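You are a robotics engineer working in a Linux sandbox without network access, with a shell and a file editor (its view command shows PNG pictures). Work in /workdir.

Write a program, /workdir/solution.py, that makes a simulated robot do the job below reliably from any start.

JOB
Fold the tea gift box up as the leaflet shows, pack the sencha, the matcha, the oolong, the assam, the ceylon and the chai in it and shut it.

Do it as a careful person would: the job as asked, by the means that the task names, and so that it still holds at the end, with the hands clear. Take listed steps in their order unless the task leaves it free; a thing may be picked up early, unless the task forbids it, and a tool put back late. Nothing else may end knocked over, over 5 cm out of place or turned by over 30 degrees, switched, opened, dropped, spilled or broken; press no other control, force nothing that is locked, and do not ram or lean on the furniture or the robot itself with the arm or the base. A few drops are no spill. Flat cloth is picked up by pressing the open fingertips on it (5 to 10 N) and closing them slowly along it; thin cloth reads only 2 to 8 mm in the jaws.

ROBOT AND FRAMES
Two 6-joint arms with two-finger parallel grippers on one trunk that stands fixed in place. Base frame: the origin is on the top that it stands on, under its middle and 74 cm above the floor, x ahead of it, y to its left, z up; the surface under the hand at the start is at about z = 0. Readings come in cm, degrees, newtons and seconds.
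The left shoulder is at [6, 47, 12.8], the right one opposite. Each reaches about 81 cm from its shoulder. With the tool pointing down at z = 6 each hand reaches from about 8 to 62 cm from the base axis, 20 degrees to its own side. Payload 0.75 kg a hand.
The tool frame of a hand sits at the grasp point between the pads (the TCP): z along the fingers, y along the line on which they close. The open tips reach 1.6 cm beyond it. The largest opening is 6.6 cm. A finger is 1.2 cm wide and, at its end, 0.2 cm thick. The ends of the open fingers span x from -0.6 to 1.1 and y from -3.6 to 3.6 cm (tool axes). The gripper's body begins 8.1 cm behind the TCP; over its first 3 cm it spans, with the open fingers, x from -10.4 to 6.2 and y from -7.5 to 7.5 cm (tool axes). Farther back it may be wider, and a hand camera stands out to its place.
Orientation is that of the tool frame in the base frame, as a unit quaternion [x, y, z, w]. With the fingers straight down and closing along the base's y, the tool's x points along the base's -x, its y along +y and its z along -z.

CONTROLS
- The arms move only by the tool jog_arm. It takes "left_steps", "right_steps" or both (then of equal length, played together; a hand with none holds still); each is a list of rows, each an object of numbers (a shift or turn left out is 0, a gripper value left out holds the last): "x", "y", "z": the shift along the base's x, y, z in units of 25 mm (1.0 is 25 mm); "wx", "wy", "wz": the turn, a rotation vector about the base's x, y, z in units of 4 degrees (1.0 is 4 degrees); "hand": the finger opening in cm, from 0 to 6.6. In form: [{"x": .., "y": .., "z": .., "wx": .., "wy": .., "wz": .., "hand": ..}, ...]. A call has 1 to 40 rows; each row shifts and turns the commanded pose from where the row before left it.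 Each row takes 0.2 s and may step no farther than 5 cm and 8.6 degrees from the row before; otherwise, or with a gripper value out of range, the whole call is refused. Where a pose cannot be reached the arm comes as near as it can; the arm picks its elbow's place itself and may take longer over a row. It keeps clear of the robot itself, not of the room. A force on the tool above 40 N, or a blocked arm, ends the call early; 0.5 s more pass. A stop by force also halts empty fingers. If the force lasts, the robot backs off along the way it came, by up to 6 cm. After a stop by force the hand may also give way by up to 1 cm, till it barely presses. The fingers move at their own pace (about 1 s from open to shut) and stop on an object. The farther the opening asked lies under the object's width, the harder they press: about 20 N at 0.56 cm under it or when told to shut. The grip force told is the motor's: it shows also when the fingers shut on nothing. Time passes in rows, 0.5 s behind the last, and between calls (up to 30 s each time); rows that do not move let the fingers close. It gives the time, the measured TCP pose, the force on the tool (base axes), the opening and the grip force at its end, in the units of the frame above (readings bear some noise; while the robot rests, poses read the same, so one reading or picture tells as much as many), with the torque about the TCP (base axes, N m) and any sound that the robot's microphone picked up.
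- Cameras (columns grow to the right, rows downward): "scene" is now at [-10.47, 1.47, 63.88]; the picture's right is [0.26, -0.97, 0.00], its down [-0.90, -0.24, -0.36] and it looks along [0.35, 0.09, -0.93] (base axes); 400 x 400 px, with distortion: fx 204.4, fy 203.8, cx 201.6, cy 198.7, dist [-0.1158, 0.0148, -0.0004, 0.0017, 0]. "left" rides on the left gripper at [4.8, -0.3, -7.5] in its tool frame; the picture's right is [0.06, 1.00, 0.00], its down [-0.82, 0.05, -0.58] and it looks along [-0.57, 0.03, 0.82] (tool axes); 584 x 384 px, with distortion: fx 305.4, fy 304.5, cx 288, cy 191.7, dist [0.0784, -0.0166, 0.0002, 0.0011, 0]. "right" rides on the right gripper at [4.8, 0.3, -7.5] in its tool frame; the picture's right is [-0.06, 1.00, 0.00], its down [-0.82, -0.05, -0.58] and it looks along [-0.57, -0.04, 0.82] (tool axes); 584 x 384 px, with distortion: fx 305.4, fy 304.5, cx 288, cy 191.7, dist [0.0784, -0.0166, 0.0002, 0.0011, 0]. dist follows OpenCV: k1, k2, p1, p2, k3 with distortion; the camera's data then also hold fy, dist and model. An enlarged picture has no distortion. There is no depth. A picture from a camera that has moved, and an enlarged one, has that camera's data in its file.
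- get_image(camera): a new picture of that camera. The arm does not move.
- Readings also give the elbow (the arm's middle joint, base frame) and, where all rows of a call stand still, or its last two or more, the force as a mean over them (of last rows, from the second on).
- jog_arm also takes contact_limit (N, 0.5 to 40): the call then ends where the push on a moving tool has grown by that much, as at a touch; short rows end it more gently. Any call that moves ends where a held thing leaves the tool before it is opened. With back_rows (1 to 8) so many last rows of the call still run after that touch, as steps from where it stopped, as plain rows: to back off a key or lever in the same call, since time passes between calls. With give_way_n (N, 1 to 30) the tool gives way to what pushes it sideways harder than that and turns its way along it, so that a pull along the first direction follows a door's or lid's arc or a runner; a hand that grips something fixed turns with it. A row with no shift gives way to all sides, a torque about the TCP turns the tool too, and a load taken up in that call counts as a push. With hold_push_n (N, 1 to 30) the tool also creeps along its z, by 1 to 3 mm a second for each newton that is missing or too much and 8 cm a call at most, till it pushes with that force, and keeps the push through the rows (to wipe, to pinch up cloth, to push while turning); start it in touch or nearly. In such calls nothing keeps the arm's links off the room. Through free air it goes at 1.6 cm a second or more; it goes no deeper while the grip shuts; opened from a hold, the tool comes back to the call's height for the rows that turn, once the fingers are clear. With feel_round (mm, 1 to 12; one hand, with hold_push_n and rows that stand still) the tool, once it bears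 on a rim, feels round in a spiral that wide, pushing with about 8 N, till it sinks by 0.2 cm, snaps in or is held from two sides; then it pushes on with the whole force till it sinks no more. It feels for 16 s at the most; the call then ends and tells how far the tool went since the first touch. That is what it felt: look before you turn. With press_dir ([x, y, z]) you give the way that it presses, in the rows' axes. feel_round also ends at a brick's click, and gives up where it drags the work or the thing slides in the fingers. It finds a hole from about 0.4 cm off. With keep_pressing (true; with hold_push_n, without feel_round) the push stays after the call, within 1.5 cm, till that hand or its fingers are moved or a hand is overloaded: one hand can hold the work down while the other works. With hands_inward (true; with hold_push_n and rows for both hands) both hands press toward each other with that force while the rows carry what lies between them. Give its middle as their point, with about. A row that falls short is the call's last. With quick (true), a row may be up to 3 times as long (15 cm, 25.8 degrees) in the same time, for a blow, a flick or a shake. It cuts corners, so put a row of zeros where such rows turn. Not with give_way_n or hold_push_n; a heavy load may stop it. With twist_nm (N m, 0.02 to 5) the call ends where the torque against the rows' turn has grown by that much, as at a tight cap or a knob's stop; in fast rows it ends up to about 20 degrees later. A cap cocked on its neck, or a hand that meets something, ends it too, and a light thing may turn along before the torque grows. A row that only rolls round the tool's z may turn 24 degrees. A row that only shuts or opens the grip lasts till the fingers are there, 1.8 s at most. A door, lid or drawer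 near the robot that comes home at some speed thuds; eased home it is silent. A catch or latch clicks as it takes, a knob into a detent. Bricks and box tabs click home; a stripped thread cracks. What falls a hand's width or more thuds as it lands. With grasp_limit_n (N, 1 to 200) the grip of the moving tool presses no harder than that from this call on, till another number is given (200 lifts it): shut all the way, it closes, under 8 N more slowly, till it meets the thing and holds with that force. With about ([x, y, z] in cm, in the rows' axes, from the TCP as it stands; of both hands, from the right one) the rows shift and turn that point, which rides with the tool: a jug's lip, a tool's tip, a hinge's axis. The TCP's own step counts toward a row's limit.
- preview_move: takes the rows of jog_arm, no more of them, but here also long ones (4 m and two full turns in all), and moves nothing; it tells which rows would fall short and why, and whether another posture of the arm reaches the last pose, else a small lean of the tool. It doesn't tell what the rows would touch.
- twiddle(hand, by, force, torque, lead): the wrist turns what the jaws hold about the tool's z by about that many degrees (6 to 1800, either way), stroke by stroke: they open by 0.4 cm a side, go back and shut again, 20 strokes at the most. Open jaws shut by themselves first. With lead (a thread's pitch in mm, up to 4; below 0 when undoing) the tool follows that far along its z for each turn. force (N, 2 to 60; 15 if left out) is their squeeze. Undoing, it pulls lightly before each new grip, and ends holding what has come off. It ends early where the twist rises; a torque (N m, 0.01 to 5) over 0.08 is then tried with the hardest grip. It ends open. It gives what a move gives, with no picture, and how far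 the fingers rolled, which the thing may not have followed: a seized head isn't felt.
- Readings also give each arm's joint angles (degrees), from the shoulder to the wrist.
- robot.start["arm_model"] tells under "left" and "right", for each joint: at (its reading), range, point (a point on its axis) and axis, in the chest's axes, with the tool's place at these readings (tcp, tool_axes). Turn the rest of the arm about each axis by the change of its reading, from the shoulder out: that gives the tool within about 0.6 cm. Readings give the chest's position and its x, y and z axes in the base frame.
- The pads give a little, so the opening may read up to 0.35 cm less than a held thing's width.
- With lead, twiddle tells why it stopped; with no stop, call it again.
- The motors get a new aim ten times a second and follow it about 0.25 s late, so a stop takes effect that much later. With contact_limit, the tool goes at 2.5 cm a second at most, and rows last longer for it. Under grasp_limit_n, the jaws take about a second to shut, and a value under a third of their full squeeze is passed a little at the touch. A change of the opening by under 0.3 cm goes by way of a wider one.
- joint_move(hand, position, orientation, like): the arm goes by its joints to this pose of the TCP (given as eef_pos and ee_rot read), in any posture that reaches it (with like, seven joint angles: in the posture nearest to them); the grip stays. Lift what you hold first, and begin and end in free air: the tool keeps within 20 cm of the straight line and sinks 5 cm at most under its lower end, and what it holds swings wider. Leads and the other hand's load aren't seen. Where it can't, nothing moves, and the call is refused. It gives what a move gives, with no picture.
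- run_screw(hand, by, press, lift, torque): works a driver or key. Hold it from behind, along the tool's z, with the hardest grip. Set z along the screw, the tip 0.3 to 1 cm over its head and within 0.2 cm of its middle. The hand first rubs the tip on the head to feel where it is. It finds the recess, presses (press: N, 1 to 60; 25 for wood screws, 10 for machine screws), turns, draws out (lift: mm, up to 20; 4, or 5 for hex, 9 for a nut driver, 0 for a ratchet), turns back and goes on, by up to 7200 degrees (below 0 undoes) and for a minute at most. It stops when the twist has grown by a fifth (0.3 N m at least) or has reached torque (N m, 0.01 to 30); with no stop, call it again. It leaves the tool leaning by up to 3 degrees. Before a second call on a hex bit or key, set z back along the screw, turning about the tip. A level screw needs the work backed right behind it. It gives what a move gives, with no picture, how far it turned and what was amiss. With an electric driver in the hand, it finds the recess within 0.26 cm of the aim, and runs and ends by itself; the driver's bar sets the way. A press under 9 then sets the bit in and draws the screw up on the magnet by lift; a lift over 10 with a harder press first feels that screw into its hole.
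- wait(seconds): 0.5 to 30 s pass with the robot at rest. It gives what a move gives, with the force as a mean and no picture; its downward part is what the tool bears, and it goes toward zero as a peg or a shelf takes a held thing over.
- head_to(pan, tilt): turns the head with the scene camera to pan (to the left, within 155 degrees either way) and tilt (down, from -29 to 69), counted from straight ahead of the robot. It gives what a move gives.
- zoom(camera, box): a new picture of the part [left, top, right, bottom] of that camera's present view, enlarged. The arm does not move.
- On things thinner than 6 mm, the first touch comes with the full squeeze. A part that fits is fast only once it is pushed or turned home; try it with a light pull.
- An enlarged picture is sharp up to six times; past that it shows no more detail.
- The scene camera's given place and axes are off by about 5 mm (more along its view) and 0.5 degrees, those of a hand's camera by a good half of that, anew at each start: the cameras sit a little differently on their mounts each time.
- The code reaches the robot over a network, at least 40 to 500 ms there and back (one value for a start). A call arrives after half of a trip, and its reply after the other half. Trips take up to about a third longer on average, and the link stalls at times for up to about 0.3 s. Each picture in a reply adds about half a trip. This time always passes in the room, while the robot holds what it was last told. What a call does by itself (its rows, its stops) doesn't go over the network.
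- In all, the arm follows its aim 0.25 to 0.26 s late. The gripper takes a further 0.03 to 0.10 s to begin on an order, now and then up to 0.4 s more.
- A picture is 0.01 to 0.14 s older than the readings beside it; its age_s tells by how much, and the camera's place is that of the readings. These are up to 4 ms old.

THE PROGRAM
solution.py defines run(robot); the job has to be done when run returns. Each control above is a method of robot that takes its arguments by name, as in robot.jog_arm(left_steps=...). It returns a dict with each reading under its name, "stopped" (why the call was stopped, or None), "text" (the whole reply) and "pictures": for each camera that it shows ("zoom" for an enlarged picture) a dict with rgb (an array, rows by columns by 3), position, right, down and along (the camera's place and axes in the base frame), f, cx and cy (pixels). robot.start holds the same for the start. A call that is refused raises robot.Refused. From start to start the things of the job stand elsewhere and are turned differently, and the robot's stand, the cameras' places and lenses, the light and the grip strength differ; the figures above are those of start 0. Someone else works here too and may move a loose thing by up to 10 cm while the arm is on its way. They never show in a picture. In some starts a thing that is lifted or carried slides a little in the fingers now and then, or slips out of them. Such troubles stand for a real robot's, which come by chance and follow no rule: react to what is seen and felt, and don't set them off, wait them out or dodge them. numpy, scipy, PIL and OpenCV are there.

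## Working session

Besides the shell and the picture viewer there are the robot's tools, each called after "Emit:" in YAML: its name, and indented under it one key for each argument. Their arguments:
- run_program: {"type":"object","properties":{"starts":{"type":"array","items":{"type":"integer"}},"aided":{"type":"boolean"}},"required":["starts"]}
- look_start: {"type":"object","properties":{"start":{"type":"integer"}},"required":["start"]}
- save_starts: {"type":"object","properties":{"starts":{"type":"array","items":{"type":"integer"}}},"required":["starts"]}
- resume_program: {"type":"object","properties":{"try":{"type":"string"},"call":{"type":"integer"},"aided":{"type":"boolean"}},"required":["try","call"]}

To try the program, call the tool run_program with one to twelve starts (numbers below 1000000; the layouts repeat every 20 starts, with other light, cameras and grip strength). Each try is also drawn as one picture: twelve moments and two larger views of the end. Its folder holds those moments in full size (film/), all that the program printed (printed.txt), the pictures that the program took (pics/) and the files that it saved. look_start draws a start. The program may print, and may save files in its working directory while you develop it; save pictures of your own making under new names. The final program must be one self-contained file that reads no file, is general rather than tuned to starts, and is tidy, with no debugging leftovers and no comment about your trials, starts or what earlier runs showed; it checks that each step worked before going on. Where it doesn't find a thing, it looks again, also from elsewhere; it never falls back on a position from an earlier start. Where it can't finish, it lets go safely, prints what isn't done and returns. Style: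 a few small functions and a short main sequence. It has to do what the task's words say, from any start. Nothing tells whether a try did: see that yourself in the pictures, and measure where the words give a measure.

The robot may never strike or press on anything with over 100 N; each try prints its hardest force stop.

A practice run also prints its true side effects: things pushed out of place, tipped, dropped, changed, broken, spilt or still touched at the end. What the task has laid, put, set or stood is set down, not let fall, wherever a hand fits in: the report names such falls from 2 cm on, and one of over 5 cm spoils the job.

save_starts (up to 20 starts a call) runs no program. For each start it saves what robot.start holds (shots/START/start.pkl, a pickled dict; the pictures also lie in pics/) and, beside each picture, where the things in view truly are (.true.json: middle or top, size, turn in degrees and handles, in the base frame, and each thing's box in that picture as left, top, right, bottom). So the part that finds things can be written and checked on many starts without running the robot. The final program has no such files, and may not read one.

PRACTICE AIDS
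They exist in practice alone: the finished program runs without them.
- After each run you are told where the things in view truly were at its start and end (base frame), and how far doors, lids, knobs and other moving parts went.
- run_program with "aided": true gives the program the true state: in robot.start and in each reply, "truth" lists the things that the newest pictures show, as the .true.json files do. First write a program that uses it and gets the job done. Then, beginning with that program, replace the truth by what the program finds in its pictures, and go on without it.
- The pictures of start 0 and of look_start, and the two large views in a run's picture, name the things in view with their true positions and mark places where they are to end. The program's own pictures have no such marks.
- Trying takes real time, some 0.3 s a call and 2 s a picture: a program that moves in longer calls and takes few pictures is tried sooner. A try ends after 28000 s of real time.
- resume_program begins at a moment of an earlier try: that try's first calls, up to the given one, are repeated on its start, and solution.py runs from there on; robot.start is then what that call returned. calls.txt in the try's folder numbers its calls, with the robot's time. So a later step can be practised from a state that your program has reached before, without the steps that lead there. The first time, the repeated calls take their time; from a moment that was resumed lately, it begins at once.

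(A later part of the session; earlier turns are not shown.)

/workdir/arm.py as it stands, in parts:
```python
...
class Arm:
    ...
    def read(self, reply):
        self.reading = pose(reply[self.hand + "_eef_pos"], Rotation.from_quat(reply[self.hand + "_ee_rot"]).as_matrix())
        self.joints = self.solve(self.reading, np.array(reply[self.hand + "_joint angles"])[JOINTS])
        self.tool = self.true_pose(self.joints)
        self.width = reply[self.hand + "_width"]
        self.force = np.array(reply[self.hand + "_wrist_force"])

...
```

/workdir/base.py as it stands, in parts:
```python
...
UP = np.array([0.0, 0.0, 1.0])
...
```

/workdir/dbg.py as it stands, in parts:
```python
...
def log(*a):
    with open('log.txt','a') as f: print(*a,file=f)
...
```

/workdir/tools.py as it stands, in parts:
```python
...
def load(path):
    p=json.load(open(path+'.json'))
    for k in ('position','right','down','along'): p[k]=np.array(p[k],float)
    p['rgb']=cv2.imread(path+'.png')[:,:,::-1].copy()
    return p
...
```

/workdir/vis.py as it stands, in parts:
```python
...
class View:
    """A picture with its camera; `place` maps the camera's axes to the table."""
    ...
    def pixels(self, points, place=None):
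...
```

View /tmp/m0.png

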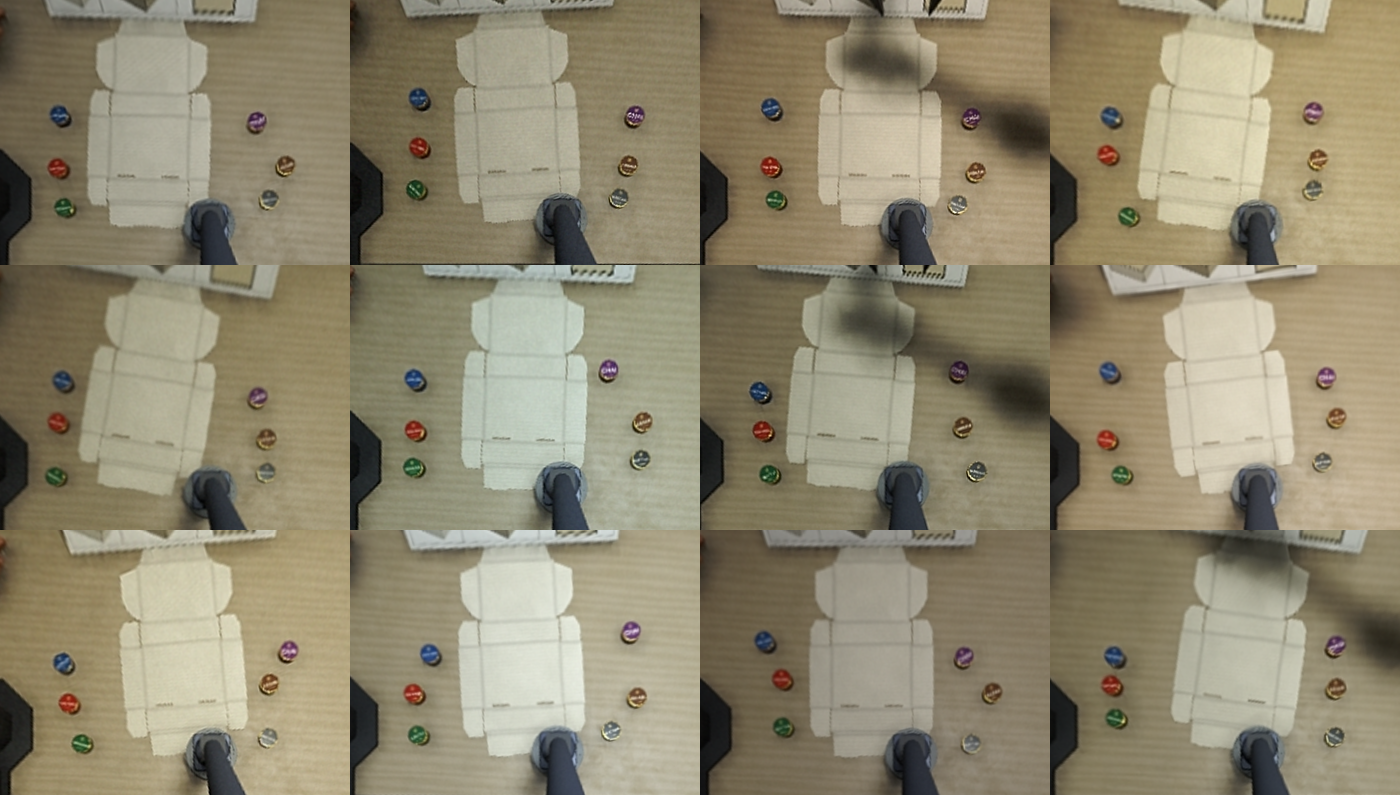

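```bash
cd /workdir && cat > /tmp/t2.py <<'EOF'
import sys,pickle,json,numpy as np,cv2
ims=[]
for r in ['047_start15','055_start15','056_start15','059_start15']:
    V=pickle.load(open(f'runs/{r}/views.pkl','rb'))
    print(r,[(v['n'],v['kind'][0]) for v in V], V[0]['rgb'].shape)
    for v in V:
        if v['kind']=='scene' and not(r.startswith('056') and 165<v['n']<212):
            im=cv2.resize(v['rgb'],(280,280),interpolation=cv2.INTER_AREA); im=(255*(im/255.)**.8).astype(np.uint8); cv2.putText(im,r[:3]+':%d'%v['n'],(3,14),0,.5,(255,255,0),1); ims.append(im)
ims=ims[:35]
while len(ims)%7: ims.append(ims[0]*0)
cv2.imwrite('/tmp/m0.png',np.vstack([np.hstack(ims[i:i+7]) for i in range(0,len(ims),7)])[:,:,::-1])
EOF
python3 /tmp/t2.py
```

```text
047_start15 [(2, 's'), (4, 'l'), (5, 'r'), (7, 'l'), (8, 'r'), (10, 'l'), (11, 'r'), (14, 'l'), (18, 's'), (19, 'l'), (23, 's'), (29, 's'), (33, 's'), (44, 's'), (48, 's'), (53, 's'), (55, 's'), (58, 's'), (67, 's'), (71, 's'), (76, 's'), (80, 's'), (85, 's'), (89, 'l'), (97, 's')] (400, 400, 3)
055_start15 [(97, 's'), (101, 's'), (114, 's'), (120, 's'), (127, 's'), (142, 's'), (148, 's'), (157, 's')] (400, 400, 3)
056_start15 [(139, 's'), (147, 's'), (153, 's'), (161, 's'), (162, 's'), (164, 'l'), (168, 'l'), (171, 's'), (173, 'r'), (177, 'r'), (180, 's'), (182, 'l'), (186, 'l'), (189, 's'), (191, 'r'), (195, 'r'), (198, 's'), (200, 'l'), (204, 'l'), (207, 's'), (209, 'r'), (213, 'r')] (400, 400, 3)
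059_start15 [(217, 's'), (225, 's'), (227, 's'), (229, 's'), (233, 's'), (236, 's'), (238, 's')] (400, 400, 3)
```

View /tmp/m0.png

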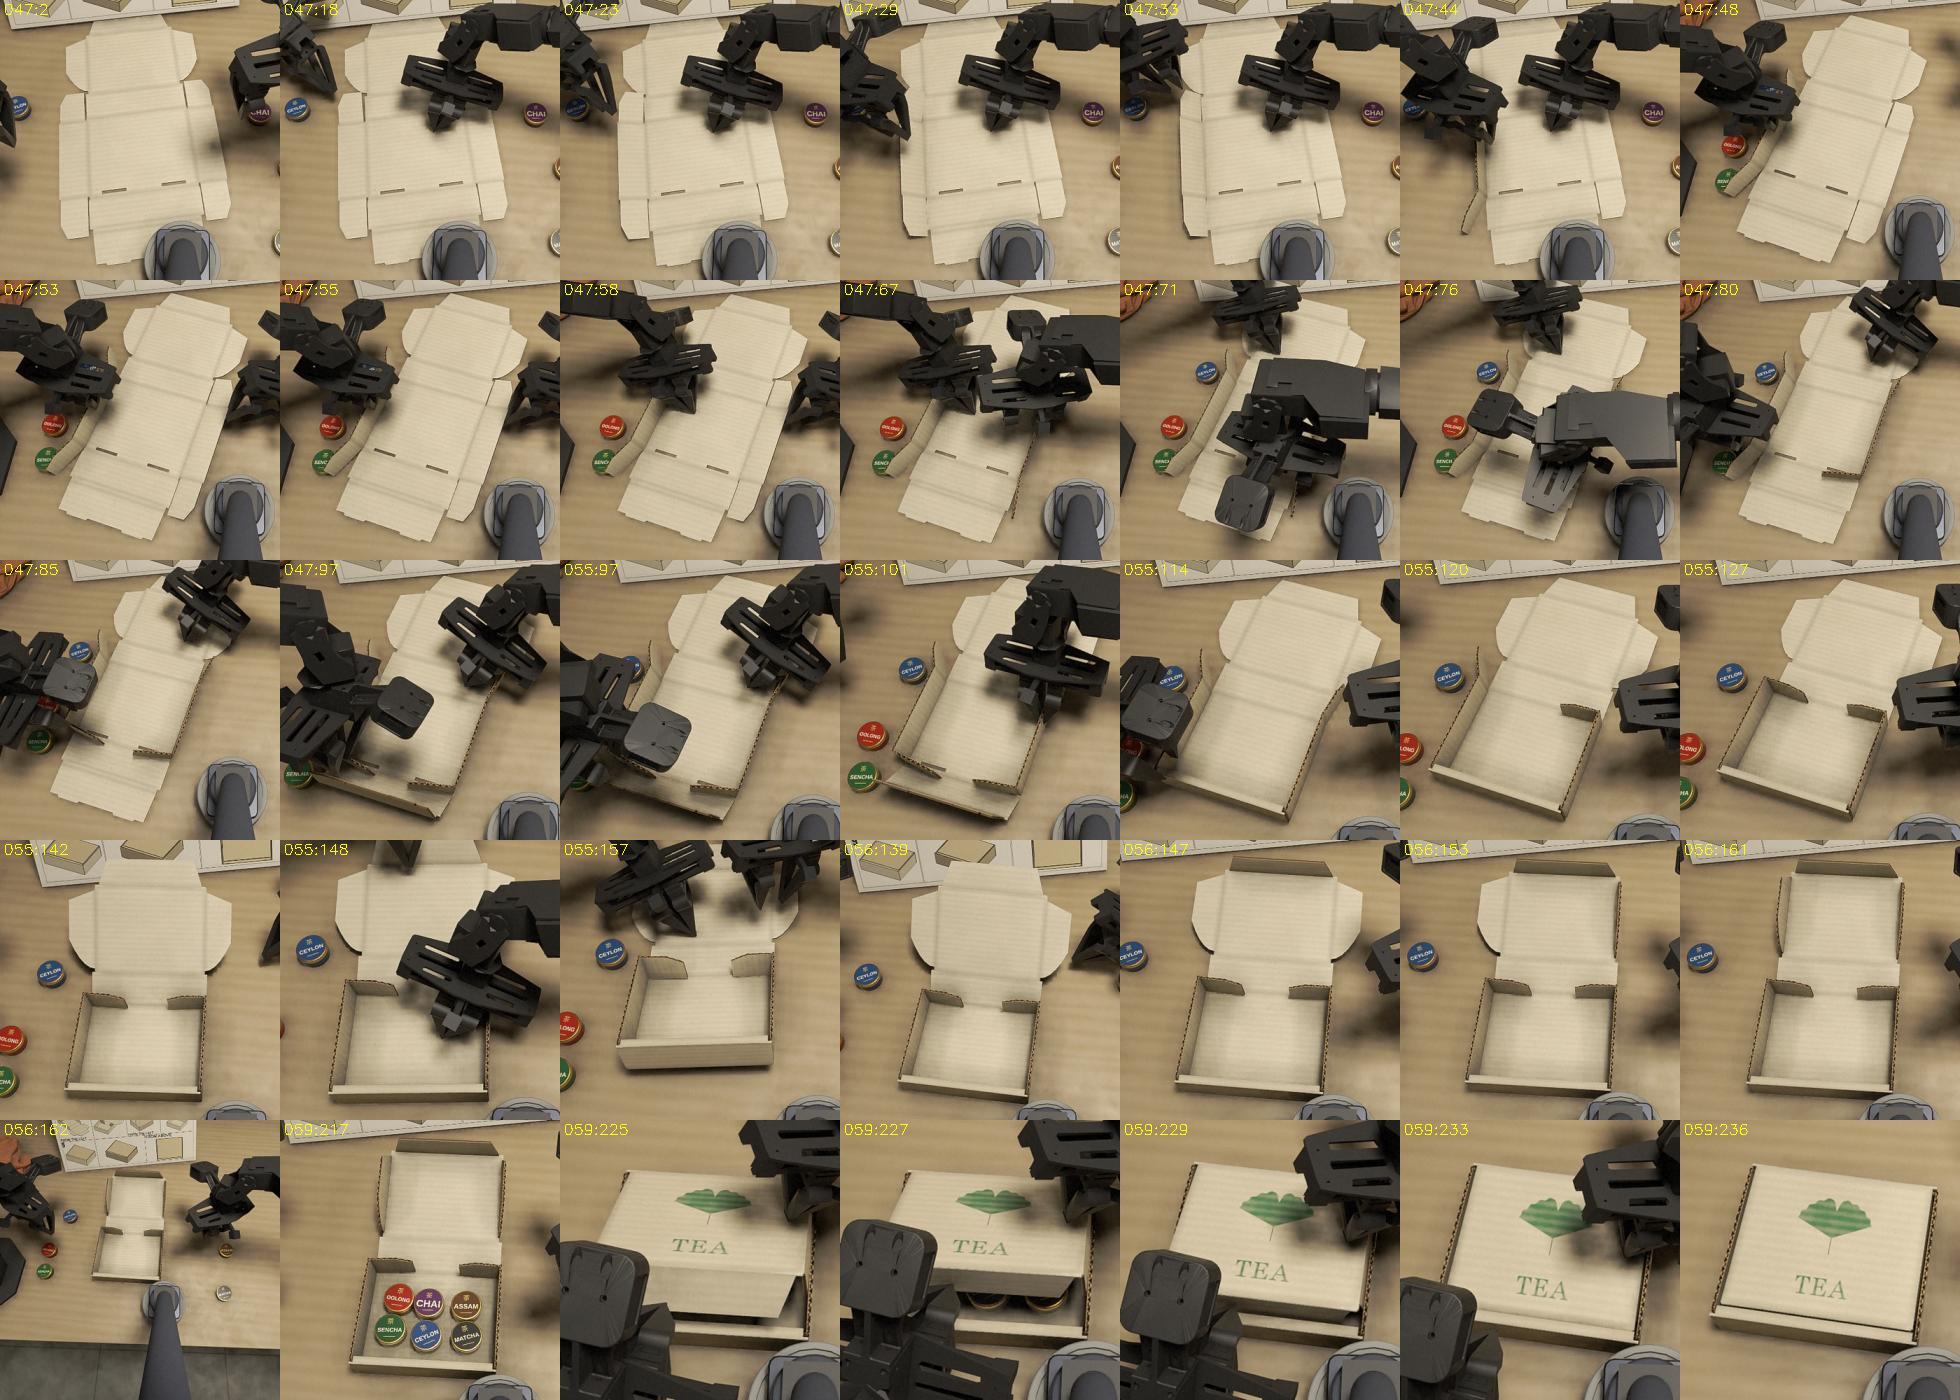

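```bash
cd /workdir && cat > tins.py <<'EOF'


# ---------------------------------------------------------------- seeing the tins

TIN_WIDTH, TIN_HEIGHT = 3.8, 1.9
LID_TINTS = {"sencha": (-1.0, -0.1), "matcha": (-0.15, 0.25), "oolong": (1.1, 0.0),
             "assam": (0.35, -0.4), "ceylon": (-0.85, 0.8), "chai": (0.55, 1.05)}


def find_discs(view, middle, reach, height=TIN_HEIGHT, cell=0.15):
    """Level discs of a tin's size at that height, the roundest first: their roundness (to 1), foot and colour."""
    steps = np.arange(-reach, reach, cell)
    grid = np.stack(np.meshgrid(middle[0] + steps, middle[1] + steps, [height], indexing="ij"), -1)[:, :, 0]
    plan = cv2.remap(view.rgb, view.pixels(grid).astype(np.float32), None, cv2.INTER_LINEAR, borderMode=cv2.BORDER_REPLICATE)
    plan = np.log(cv2.GaussianBlur(plan.astype(np.float32), (0, 0), 0.6) + 8)
    rises = np.gradient(plan, axis=0) + 1j * np.gradient(plan, axis=1)
    edges = (rises ** 2).sum(-1) / ((np.abs(rises) ** 2).sum(-1) + 0.01)  # doubled angles: either way round
    steps = np.arange(-round(2.4 / cell), round(2.4 / cell) + 1) * cell
    around = steps[:, None] + 1j * steps
    ring = np.exp(-0.5 * ((np.abs(around) - 1.8) / 0.13) ** 2)
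    ring = ring / ring.sum() * np.exp(2j * np.angle(around))
    score = sum(cv2.filter2D(part(edges), -1, part(ring), borderType=cv2.BORDER_CONSTANT) for part in (np.real, np.imag))
    peaks = np.argwhere((score == cv2.dilate(score, np.ones((int(3 / cell),) * 2))) & (score > 0.15))
    lid = np.argwhere(np.abs(around) < 1.45) - len(steps) // 2
    discs = []
    for peak in peaks:
        shades = plan[tuple(np.clip(peak + lid, 0, len(plan) - 1).T)]
        dark = shades[shades.sum(1) <= np.median(shades.sum(1))].mean(0)  # without the lettering
        discs.append((score[tuple(peak)], grid[tuple(peak)] - TIN_HEIGHT * UP, dark))
    return sorted(discs, key=lambda disc: -disc[0])
EOF
cat > /tmp/t3.py <<'EOF'
import sys,pickle,json,numpy as np,cv2,time
exec(open('base.py').read()+open('vis.py').read()+open('tins.py').read())
np.set_printoptions(precision=2,suppress=True,linewidth=200)
names=list(LID_TINTS)
def mk(d):
    v=View({'rgb':d['rgb'],'right':[1,0,0],'down':[0,1,0],'along':[0,0,1],'position':[0,0,0],'f':1,'cx':0,'cy':0}); v.place,v.lens,v.dist=d['place'],d['lens'],d['dist']; return v
for d in pickle.load(open('runs/056_start15/views.pkl','rb')):
    if d['n']<162: continue
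    v=mk(d); T={k:np.array(d['things'][k]['centre']) for k in names}
    t=time.time()
    if d['kind']=='scene': D=find_discs(v,(15,8),32)
    else: D=find_discs(v,d['tools'][d['kind']][0][:2,3],8,cell=.1,height=1.9 if d['tools'][d['kind']][1]>5 else 2.2)
    out=[]
    for s,p,c in D[:8]:
        k=min(T,key=lambda k:np.linalg.norm(T[k][:2]-p[:2])); e=p[:2]-T[k][:2]
        out.append(f"{k[:2]} {s:.2f} e{e[0]:.1f},{e[1]:.1f} c{c[0]-c[1]:.1f},{c[2]-c[1]:.1f}" if np.linalg.norm(e)<1.5 else f"? {s:.2f} ({p[0]:.0f},{p[1]:.0f})")
    print(d['n'],d['kind'],'%.2fs'%(time.time()-t),' | '.join(out), '' if d['kind']!='scene' else T['assam'])
EOF
python3 /tmp/t3.py
```

```text
162 scene 0.14s ce 0.78 e0.3,-0.8 c-0.3,0.3 | se 0.78 e0.5,-0.8 c-0.5,-0.7 | oo 0.77 e0.5,-0.8 c1.3,-0.4 | as 0.66 e0.4,0.0 c0.4,-0.6 | ma 0.65 e0.6,-0.1 c0.1,-0.1 | ? 0.44 (37,-19) | ? 0.43 (39,-9) | ? 0.41 (2,-0) [ 14.2 -16.1   1. ]
164 left 0.01s se 0.61 e0.6,-0.4 c-0.4,-0.4 | oo 0.40 e0.4,-1.0 c0.7,-0.3 | ? 0.23 (10,37) | ? 0.21 (14,36) | ? 0.19 (15,33) | ? 0.18 (4,32) | ? 0.18 (6,24) | ? 0.16 (9,34) 
168 left 0.02s ? 0.34 (14,11) | ? 0.30 (8,17) | ? 0.28 (8,11) | ? 0.22 (18,11) | ? 0.21 (14,7) | se 0.20 e-0.2,1.4 c0.1,-0.3 | ? 0.19 (5,8) | ? 0.18 (9,6) 
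171 scene 0.10s oo 0.80 e0.5,-0.8 c1.3,-0.5 | ma 0.66 e0.6,-0.1 c0.1,-0.1 | as 0.65 e0.4,0.0 c0.4,-0.6 | ? 0.46 (39,-9) | ? 0.43 (2,-0) | ce 0.42 e0.1,0.4 c0.1,-0.2 | ? 0.40 (37,-19) | ? 0.35 (23,26) [ 14.2 -16.1   1. ]
173 right 0.01s ma 0.70 e0.6,-0.5 c-0.0,-0.1 | ? 0.34 (9,-9) | ? 0.25 (9,-14) | ? 0.22 (5,-9) | ? 0.21 (-0,-16) | ? 0.21 (1,-11) | ? 0.20 (9,-20) | ? 0.18 (11,-17) 
177 right 0.01s ? 0.32 (12,6) | ? 0.31 (14,7) | ? 0.27 (8,5) | ? 0.23 (16,10) | ? 0.22 (17,7) | ? 0.21 (9,-1) | ? 0.19 (14,11) | ? 0.18 (18,4) 
180 scene 0.10s ce 0.79 e0.3,-0.8 c-0.3,0.3 | oo 0.74 e0.5,-0.7 c1.2,-0.4 | as 0.73 e0.4,-0.1 c0.4,-0.6 | ma 0.52 e0.7,-0.4 c0.1,-0.1 | ? 0.44 (25,15) | ? 0.42 (2,-0) | ? 0.40 (18,14) | ? 0.34 (35,38) [ 14.2 -16.1   1. ]
182 left 0.01s oo 0.68 e0.5,-0.4 c0.9,-0.2 | ? 0.23 (20,31) | ? 0.20 (20,33) | ? 0.19 (20,37) | ? 0.18 (11,34) | ? 0.18 (17,30) | ? 0.17 (11,25) | ? 0.17 (14,27) 
186 left 0.02s ? 0.37 (19,11) | se 0.32 e0.7,-0.3 c-0.0,-0.1 | ? 0.30 (11,6) | ? 0.29 (17,12) | ? 0.25 (13,17) | ? 0.23 (15,15) | ? 0.22 (23,11) | ? 0.21 (12,9) 
189 scene 0.26s ce 0.79 e0.3,-0.8 c-0.3,0.3 | ma 0.75 e0.7,-0.4 c0.1,-0.2 | as 0.69 e0.4,0.0 c0.4,-0.6 | se 0.55 e0.6,-0.5 c-0.4,-0.7 | ? 0.46 (36,-19) | ? 0.45 (26,37) | ? 0.45 (18,-17) | ? 0.45 (39,-9) [ 14.2 -16.1   1. ]
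191 right 0.02s as 0.72 e0.6,-0.3 c0.5,-0.4 | ch 0.36 e-0.8,-1.1 c0.4,-0.3 | ? 0.31 (20,-16) | ? 0.26 (21,-10) | ? 0.25 (16,-11) | ? 0.25 (12,-13) | ? 0.18 (22,-18) | ? 0.18 (11,-18) 
195 right 0.03s ma 0.47 e0.6,-0.3 c0.0,-0.1 | ? 0.33 (18,6) | ? 0.27 (10,8) | ? 0.25 (16,5) | ? 0.24 (13,-0) | ? 0.23 (21,7) | ? 0.22 (11,12) | ? 0.21 (20,9) 
198 scene 0.13s ce 0.78 e0.3,-0.8 c-0.3,0.3 | se 0.68 e0.6,-0.4 c-0.4,-0.7 | ch 0.62 e0.2,-0.1 c0.5,0.2 | as 0.59 e0.6,-0.5 c0.4,-0.3 | ma 0.57 e0.5,-0.3 c0.1,-0.3 | ? 0.42 (33,17) | ? 0.41 (2,-0) | ? 0.41 (30,14) [14.2  4.5  1.3]
200 left 0.02s ce 0.79 e0.4,-0.5 c-0.3,0.3 | ? 0.22 (27,27) | ? 0.19 (31,30) | ? 0.19 (31,27) | ? 0.19 (18,21) | ? 0.18 (25,21) | ? 0.18 (20,25) | ? 0.18 (25,23) 
204 left 0.01s oo 0.58 e0.4,-0.4 c1.0,-0.3 | se 0.39 e0.5,-0.4 c-0.4,-0.4 | as 0.37 e0.5,-0.3 c-0.2,0.2 | ? 0.34 (13,8) | ? 0.28 (8,13) | ? 0.27 (4,3) | ? 0.25 (6,10) | ? 0.22 (5,7) 
207 scene 0.10s se 0.50 e0.9,-0.3 c-0.2,-0.5 | ? 0.45 (37,-19) | ? 0.43 (39,-9) | ? 0.41 (2,-0) | ? 0.38 (22,19) | ? 0.36 (19,-17) | ? 0.34 (19,25) | ? 0.34 (16,3) [13.9  4.4  1.3]
209 right 0.02s ch 0.68 e0.6,-0.3 c0.6,0.4 | ? 0.25 (31,-11) | ? 0.25 (26,-6) | ? 0.22 (27,-13) | ? 0.18 (30,-15) | ? 0.17 (23,-5) 
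213 right 0.02s se 0.49 e0.6,-0.5 c-0.4,-0.5 | as 0.44 e0.5,-0.2 c0.3,-0.3 | ce 0.43 e0.5,-0.3 c-0.3,0.4 | ? 0.42 (17,12) | ? 0.34 (16,10) | ? 0.26 (12,9) | ? 0.23 (12,5) | ? 0.21 (20,3) 
```

```bash
cd /workdir && ls runs/047_start4 runs/059_start15; cat > /tmp/t4.py <<'EOF'
import pickle,glob,numpy as np
names=['sencha','matcha','oolong','assam','ceylon','chai']
for f in sorted(glob.glob('runs/*/views.pkl')):
    V=pickle.load(open(f,'rb')); last={}; out=[]
    for v in V:
        for k in names:
            if k in v.get('things',{}):
                c=np.array(v['things'][k]['centre'][:2])
                if k in last and np.linalg.norm(c-last[k])>2.5 and v['n']<162: out.append(f"#{v['n']} {k} {last[k]}->{c}")
                last[k]=c
    print(f[5:-10],len(V),out)
EOF
python3 /tmp/t4.py; grep -n "" runs/047_start15/log.txt | sed -n 1,60p | cut -c1-170
```

```text
runs/047_start4:
calls.txt
film
film.png
log.txt
pics
printed.txt
snaps.pkl
solution.py
views.pkl

runs/059_start15:
calls.txt
film
film.png
log.txt
pics
printed.txt
snaps.pkl
solution.py
views.pkl
039_start1 8 []
039_start17 12 []
039_start4 11 []
040_start1 17 []
040_start17 15 []
040_start4 11 []
041_start1 3 []
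042_start1 4 []
043_start1 17 []
044_start1 15 []
044_start17 15 ['#7 assam [ 10.5 -14.8]->[  8.3 -17.2]', '#8 assam [  8.3 -17.2]->[  5.9 -19.9]']
044_start4 15 []
045_start1 21 []
045_start17 21 []
045_start4 21 []
046_start15 23 []
046_start4 23 []
047_start15 25 []
047_start4 12 []
048_start15 5 []
049_start15 13 []
050_start15 2 []
051_start15 4 []
052_start15 6 []
053_start15 8 []
054_start15 5 []
055_start15 8 []
056_start15 22 []
057_start15 4 []
058_start15 7 []
059_start15 7 []
1:#1 3s  l -2.7,18.1,14.4 e 0.3,0.1,0.4 F 2,-4,2 | r -3.0,-17.7,14.4 e -0.0,0.3,0.4 F -2,-5,-1 | x=16.7 y=6.9 yaw=9
2:#3 6s  l -6.0,10.9,10.3 e 0.0,-0.1,0.3 F 1,4,-0 | r -5.8,-11.1,10.2 e 0.2,-0.1,0.2 F -1,-6,-0 | 
3:#4 cal left (331, 327) shift -0.3,-1.1,0.3,-2.5,4.0,5.9 stray -0.0,0.0,-0.0,-0.1,0.0,0.0
4:#5 cal right (321, 321) shift -0.3,1.0,0.2,3.8,0.2,-1.8 stray -0.0,0.0,-0.0,0.2,-0.1,-0.0
5:#6 11s  l -4.0,10.9,6.1 e 0.0,-0.1,0.1 F -1,0,2 | r -3.8,-11.1,6.1 e 0.2,-0.1,0.1 F -2,-4,-1 | 
6:#7 cal left (309, 311) shift -0.1,-0.0,0.0,0.0,0.0,-0.1 stray -0.0,-0.0,0.0,-0.0,0.0,-0.0
7:#8 cal right (257, 285) shift -0.1,-0.0,0.0,0.0,-0.1,0.1 stray -0.0,-0.0,0.0,0.0,-0.1,0.0
8:#9 15s  l -3.0,11.0,5.3 e 0.0,-0.0,0.3 F 1,-5,-2 | r -3.0,-11.2,4.7 e 0.0,-0.2,-0.3 F 5,5,-1 | 
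9:#10 cal left (289, 290) shift 0.0,0.0,0.0,-0.2,0.3,0.2 stray -0.0,0.0,0.0,-0.2,0.2,0.1
10:#11 cal right (283, 285) shift -0.0,-0.1,-0.1,-0.0,-0.1,-0.3 stray -0.0,-0.1,-0.0,0.1,0.1,-0.1
11:variant 1
12:#12 21s  r 3.4,-2.6,0.4 e -0.1,0.0,0.1 F -4,-7,23 | l 9.2,9.8,1.9 e -0.0,0.3,-0.3 F -0,-1,3 | 
13:#13 22s  r 3.4,-2.6,0.4 e -0.1,0.0,0.1 F -3,-4,26 | 
14:#14 cal left (121, 123) shift -0.2,0.1,0.0,0.1,0.2,0.0 stray -0.1,0.0,-0.0,0.0,0.1,-0.0
15:#15 24s  l 9.2,9.1,1.3 e 0.2,0.0,0.2 F -2,17,10 | 
16:   touch [10.57 11.82  0.13] -0.006322190678473388
17:#16 29s  l 8.0,8.3,4.8 e 0.2,-0.4,0.3 F 9,11,4 | LBE=36 LS=15
18:#17 32s  l 11.2,12.8,2.9 e 0.2,-0.2,0.3 F -4,3,1 w3.2 | LBE=14 LS=1
19:#18 look (372, 398)  | off  | unseen 
20:#19 cal left (137, 154) shift -0.1,0.1,-0.2,0.4,0.1,-0.1 stray -0.0,0.0,-0.1,0.1,0.0,-0.0
21:#20 38s  l 6.0,10.8,1.3 e 1.0,0.1,0.1 F 9,-1,-2 w3.2 | LBE=29 LS=5
22:#21 40s  l 5.4,9.5,3.5 e 1.0,0.5,-0.4 F 4,5,-6 w3.3 | LBE=32 LS=48
23:#22 43s  l 4.4,11.7,8.3 e -0.0,0.3,-0.1 F 1,-3,-3 w3.2 | yaw=10 LBE=14 LS=23
24:#23 look (363, 393)  | off  | unseen 
25:#24 46s  l 0.5,13.2,1.8 e 0.1,0.2,0.1 F 1,0,2 w3.2 | 
26:#25 47s  l 0.5,13.2,1.7 e 0.1,0.1,-0.0 F -0,0,3 w3.2 | 
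27:#26 49s  l 0.6,10.6,1.8 e 0.2,-0.2,0.1 F -1,5,2 w3.2 | LS=24
28:#27 51s  l 0.4,7.5,4.0 e 0.1,0.3,-0.3 F -1,8,1 w3.2 | LS=86
29:#28 54s  l 0.2,9.8,8.6 e -0.1,0.0,-0.2 F 0,-1,-5 w3.2 | LS=44
30:#29 look (296, 356)  | off  | unseen 
31:#30 59s  l 9.2,9.2,2.6 e 0.1,-0.3,0.1 F -2,4,2 w3.6 | 
32:#31 60s  l 9.2,9.2,2.3 e 0.1,-0.3,-0.1 F -4,4,2 w0.2 | 
33:#32 66s  l 9.3,10.7,6.5 e 0.1,0.2,-0.3 F 1,-0,-4 w2.0 | LBE=2 LS=46
34:#33 look (340, 379)  | off LBE=-2 | unseen 
35:#34 69s . l 0.5,12.2,3.2 e 0.1,0.1,-0.0 F 1,0,3 w2.0 | 
36:#35 71s  l 0.5,9.8,3.3 e 0.1,-0.1,0.1 F -0,4,2 w2.0 | LS=54
37:#36 72s . l 0.3,9.6,3.6 e -0.0,0.0,0.0 F 1,1,-5 w2.0 | LS=59
38:#37 73s . l 0.3,8.7,4.0 e -0.0,0.0,-0.1 F 2,3,-6 w2.0 | LS=75
39:#38 74s . l 0.3,7.7,4.2 e -0.0,0.2,-0.1 F -1,7,0 w2.0 | LS=90
40:#39 76s . l 0.2,6.6,4.0 e -0.0,0.3,-0.2 F -0,8,0 w2.0 | LS=107
41:#40 77s . l 0.1,5.6,3.6 e -0.1,0.3,-0.2 F -0,8,2 w2.0 | LS=124
42:#41 78s . l 0.1,4.8,2.9 e -0.1,0.4,-0.1 F -1,13,7 w2.0 | LS=139 LBE=-7 LFE=-7
43:#42 79s . l 0.1,4.3,2.4 e -0.1,0.5,0.3 F -1,24,20 w2.1 | LS=149 LBE=-32 LFE=-32
44:#43 82s . l -0.0,6.5,6.3 e -0.3,0.2,-0.3 F 1,-6,-2 w2.0 | LS=84 LBE=-31
45:#44 look (194, 271)  | off LS=12 LBE=33 LFE=31 | unseen 
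46:#45 86s  l -0.3,8.5,2.4 e -0.3,0.1,-0.1 F 1,0,3 w3.6 | r 2.2,-18.1,9.7 e 0.2,-0.1,-0.3 F 5,5,0 | x=16.5 y=6.5 yaw=11
47:#46 88s  l -0.3,8.5,2.3 e -0.3,0.1,-0.2 F -0,0,5 w0.2 | x=16.3 y=7.1 yaw=10 LFE=-26
48:#47 90s  l 1.8,16.9,2.7 e -0.2,0.0,0.2 F 1,-5,-1 w0.2 | x=13.3 y=16.0 yaw=-15 LS=82 LFE=-25
49:#48 look (394, 457)  | off LS=2 LFE=-6 | unseen 
50:#49 96s  r -0.2,-9.9,0.5 e -0.2,-0.1,0.2 F -0,1,17 | 
51:#50 102s  l 0.1,1.6,13.6 e -0.1,-0.1,-0.1 F -5,9,-1 w0.2 | x=12.7 y=13.7 LS=84 RS=45 back=14
52:#51 104s  r 3.9,-14.2,4.5 e -0.0,-0.2,-0.1 F 0,7,-2 w3.2 | y=13.0 yaw=-16 LS=90 RS=21 back=2 RW=2
53:#52 109s  l 0.2,8.2,2.7 e 0.0,-0.1,0.2 F 4,-4,-1 w0.2 | x=13.5 y=15.8 yaw=-15 LS=81 back=-1
54:#53 look (403, 433)  | off RS=-2 | unseen 
55:#54 111s  l 0.2,8.4,2.8 e -0.0,-0.2,0.3 F -3,0,-1 w0.2 | x=13.7
56:#55 look (357, 430)  | off  | unseen 
57:#56 115s  l 0.0,9.0,7.2 e -0.0,-0.0,0.3 F 0,-1,-4 w2.0 | 
58:#57 118s  l 2.0,2.6,0.5 e -0.0,-0.0,0.2 F -2,0,19 | 
59:#58 look (370, 383)  | off y=-0.2 | unseen 
60:#59 121s . r 0.5,-13.3,1.8 e 0.1,-0.2,0.2 F 0,1,2 w3.2 | 
```

```bash
cd /workdir && cat > tins.py <<'EOF'


# ---------------------------------------------------------------- seeing the tins

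TIN_WIDTH, TIN_HEIGHT = 3.8, 1.9
LID_TINTS = {"sencha": (-0.6, -0.3), "matcha": (-0.1, 0.3), "oolong": (1.1, 0.0),
             "assam": (0.3, -0.15), "ceylon": (-0.5, 0.75), "chai": (0.4, 0.7)}  # log red/green and blue/green


def find_discs(view, middle, reach, height=TIN_HEIGHT):
    """Level discs of a tin's size at that height, the roundest first: roundness (to 1), foot, tint against the table."""
    cell = 0.12
    steps = np.arange(-reach, reach, cell)
    grid = np.stack(np.meshgrid(middle[0] + steps, middle[1] + steps, [height], indexing="ij"), -1)[:, :, 0]
    plan = cv2.remap(view.rgb, view.pixels(grid).astype(np.float32), None, cv2.INTER_LINEAR, borderMode=cv2.BORDER_REPLICATE)
    plan = np.log(cv2.GaussianBlur(plan.astype(np.float32), (0, 0), 0.7) + 4)
    rises = np.gradient(plan, axis=0) + 1j * np.gradient(plan, axis=1)
    edges = (rises ** 2).sum(-1) / ((np.abs(rises) ** 2).sum(-1) + 0.006)  # doubled angles: either way round
    steps = np.arange(-20, 21) * cell
    around = steps[:, None] + 1j * steps
    arcs = []
    for angle in np.arange(8) * np.pi / 4:
        ring = np.exp(-0.5 * ((np.abs(around) - 1.8) / 0.13) ** 2) * (np.abs(np.angle(around / np.exp(1j * angle))) < np.pi / 8)
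        ring = ring / ring.sum() * np.exp(2j * np.angle(around))
        arcs.append(sum(cv2.filter2D(part(edges), -1, part(ring), borderType=cv2.BORDER_CONSTANT) for part in (np.real, np.imag)))
    score = np.sort(arcs, 0)[1:6].mean(0)
    tints = plan[..., ::2] - plan[..., 1:2]
    table = np.median(tints[plan[..., 1] > np.median(plan[..., 1])], 0)
    lid = np.argwhere(np.abs(around) < 1.45) - 20
    discs = []
    for peak in np.argwhere((score == cv2.dilate(score, np.ones((25, 25)))) & (score > 0.2)):
        cells = tuple(np.clip(peak + lid, 0, len(plan) - 1).T)
        unlettered = plan[cells].sum(1) <= np.median(plan[cells].sum(1))
        discs.append((score[tuple(peak)], grid[tuple(peak)] - TIN_HEIGHT * UP, tints[cells][unlettered].mean(0) - table))
    return sorted(discs, key=lambda disc: -disc[0])
EOF
sed -i 's/,cell=.1//; s/c{c\[0\]-c\[1\]:.1f},{c\[2\]-c\[1\]:.1f}/c{c[0]:.1f},{c[1]:.1f}/; s/D\[:8\]/D[:7]/' /tmp/t3.py; python3 /tmp/t3.py | cut -c1-230
cat > /tmp/t5.py <<'EOF'
import sys,pickle,json,numpy as np,cv2,time
exec(open('base.py').read()+open('vis.py').read()+open('tins.py').read())
np.set_printoptions(precision=2,suppress=True,linewidth=200)
names=list(LID_TINTS); C={k:[] for k in names}; F=[]
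for n in range(20):
    s=pickle.load(open(f'shots/{n}/start.pkl','rb')); T={t['name']:np.array(t['centre']) for t in json.load(open(f'shots/{n}/pics/000_scene.true.json'))['things'] if t['name'] in names}
    D=find_discs(View(s['pictures']['scene']),(15,8),32)
    for s,p,c in D:
        k=min(T,key=lambda k:np.linalg.norm(T[k][:2]-p[:2])); e=p[:2]-T[k][:2]
        if np.linalg.norm(e)<2: C[k].append([s,*c,*e])
        else: F.append([s,*c])
for k in C: a=np.array(C[k]); print(k,len(a),a.mean(0),a.std(0),a.min(0)[:3],a.max(0)[:3])
print(np.sort(np.array(F)[:,0])[-10:])
EOF
python3 /tmp/t5.py
```

```text
162 scene 1.01s ce 0.79 e0.4,-0.8 c-0.5,0.7 | se 0.78 e0.5,-0.7 c-0.7,-0.4 | oo 0.76 e0.6,-0.7 c1.3,-0.2 | as 0.69 e0.5,0.1 c0.3,-0.3 | ma 0.66 e0.5,-0.0 c-0.1,0.2 | ? 0.47 (37,-19) | ? 0.39 (40,-9) [ 14.2 -16.1   1. ]
164 left 0.08s se 0.62 e0.5,-0.3 c-0.5,-0.2 | oo 0.48 e0.5,-1.2 c0.8,-0.1 
168 left 0.09s ? 0.36 (8,11) | ? 0.31 (14,12) | ? 0.30 (18,11) | ? 0.28 (12,12) | ? 0.26 (8,17) 
171 scene 0.72s oo 0.78 e0.5,-0.8 c1.3,-0.3 | as 0.67 e0.5,0.0 c0.3,-0.3 | ma 0.66 e0.7,-0.0 c-0.1,0.2 | ? 0.42 (37,-19) | ? 0.41 (2,-0) | ? 0.35 (19,-19) | ce 0.34 e0.1,0.3 c-0.0,0.1 [ 14.2 -16.1   1. ]
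173 right 0.10s ma 0.74 e0.6,-0.4 c-0.1,0.2 | ? 0.53 (9,-9) | ? 0.32 (5,-9) | ? 0.27 (9,-14) | ? 0.26 (1,-11) 
177 right 0.06s ? 0.29 (13,7) | ? 0.27 (9,3) | ? 0.25 (16,9) | ? 0.24 (12,6) 
180 scene 0.74s ce 0.80 e0.4,-0.8 c-0.5,0.7 | as 0.75 e0.5,0.0 c0.3,-0.3 | oo 0.75 e0.6,-0.7 c1.2,-0.2 | ma 0.52 e0.7,-0.3 c-0.0,0.1 | ? 0.40 (25,15) | ? 0.40 (2,-0) | ? 0.40 (18,14) [ 14.2 -16.1   1. ]
182 left 0.04s oo 0.71 e0.5,-0.4 c0.9,0.0 | ? 0.24 (20,30) | ? 0.21 (20,33) 
186 left 0.04s ? 0.32 (19,11) | ? 0.30 (13,17) | ? 0.29 (17,12) | ? 0.27 (22,11) | se 0.26 e0.7,-0.4 c-0.1,0.1 | oo 0.25 e0.3,1.4 c0.1,-0.2 | ? 0.25 (16,16) 
189 scene 0.52s ce 0.81 e0.4,-0.8 c-0.5,0.7 | ma 0.76 e0.6,-0.3 c-0.1,0.0 | as 0.72 e0.5,0.1 c0.3,-0.3 | se 0.57 e0.7,-0.4 c-0.7,-0.5 | ? 0.46 (36,-19) | ? 0.46 (18,-17) | ? 0.41 (2,-0) [ 14.2 -16.1   1. ]
191 right 0.05s as 0.76 e0.5,-0.3 c0.5,-0.3 | ? 0.36 (21,-10) | ? 0.35 (12,-13) | ? 0.34 (20,-16) | ? 0.32 (16,-11) | ch 0.31 e-0.9,-1.2 c0.3,-0.1 
195 right 0.05s ma 0.49 e0.5,-0.3 c-0.1,0.1 | ? 0.33 (18,6) | ? 0.25 (9,8) | ? 0.22 (16,5) 
198 scene 0.52s ce 0.80 e0.4,-0.8 c-0.5,0.7 | se 0.68 e0.8,-0.5 c-0.7,-0.5 | ma 0.60 e0.4,-0.2 c-0.0,-0.0 | as 0.58 e0.6,-0.3 c0.3,-0.1 | ch 0.57 e0.1,-0.1 c0.3,0.6 | ? 0.41 (31,14) | ? 0.39 (2,-0) [14.2  4.5  1.3]
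200 left 0.05s ce 0.83 e0.3,-0.5 c-0.5,0.7 | ? 0.28 (31,26) | ? 0.24 (27,26) 
204 left 0.04s oo 0.63 e0.4,-0.3 c1.0,-0.2 | se 0.47 e0.6,-0.5 c-0.6,-0.4 | ? 0.40 (16,3) | ? 0.32 (13,8) | ? 0.30 (8,13) | ? 0.23 (5,2) | ? 0.22 (6,10) 
207 scene 0.51s se 0.53 e0.5,-0.6 c-0.5,-0.4 | ? 0.49 (37,-19) | ? 0.39 (2,-0) | ? 0.36 (39,-9) | ? 0.34 (27,-17) | ? 0.32 (22,20) | ? 0.32 (14,-6) [13.9  4.4  1.3]
209 right 0.05s ch 0.73 e0.5,-0.3 c0.5,0.7 | ? 0.28 (26,-6) | ? 0.26 (31,-11) | ? 0.24 (27,-13) | ? 0.23 (25,-9) 
213 right 0.05s se 0.50 e0.6,-0.6 c-0.6,-0.4 | as 0.48 e0.5,-0.2 c0.3,-0.2 | ? 0.45 (18,12) | ce 0.40 e0.4,-0.4 c-0.4,0.6 | ? 0.33 (12,9) | ? 0.28 (16,9) | ? 0.27 (18,15) 
sencha 20 [ 0.66 -0.57 -0.42  0.16  0.33] [0.05 0.06 0.03 0.46 0.54] [ 0.56 -0.7  -0.48] [ 0.76 -0.48 -0.37]
matcha 20 [ 0.49 -0.06  0.06  0.12  0.3 ] [0.08 0.02 0.03 0.44 0.49] [ 0.32 -0.09  0.  ] [ 0.66 -0.03  0.11]
oolong 20 [ 0.67  1.05 -0.32  0.09  0.24] [0.03 0.06 0.03 0.49 0.59] [ 0.61  0.97 -0.39] [ 0.75  1.16 -0.25]
assam 20 [ 0.61  0.29 -0.32  0.23  0.23] [0.05 0.03 0.04 0.5  0.58] [ 0.53  0.23 -0.42] [ 0.7   0.33 -0.26]
ceylon 20 [ 0.66 -0.4   0.52  0.03  0.18] [0.04 0.06 0.04 0.59 0.53] [ 0.58 -0.55  0.45] [ 0.72 -0.32  0.59]
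chai 20 [0.59 0.37 0.47 0.11 0.25] [0.06 0.03 0.06 0.57 0.55] [0.48 0.3  0.37] [0.69 0.42 0.59]
[0.37 0.37 0.37 0.37 0.38 0.39 0.39 0.39 0.4  0.47]
```

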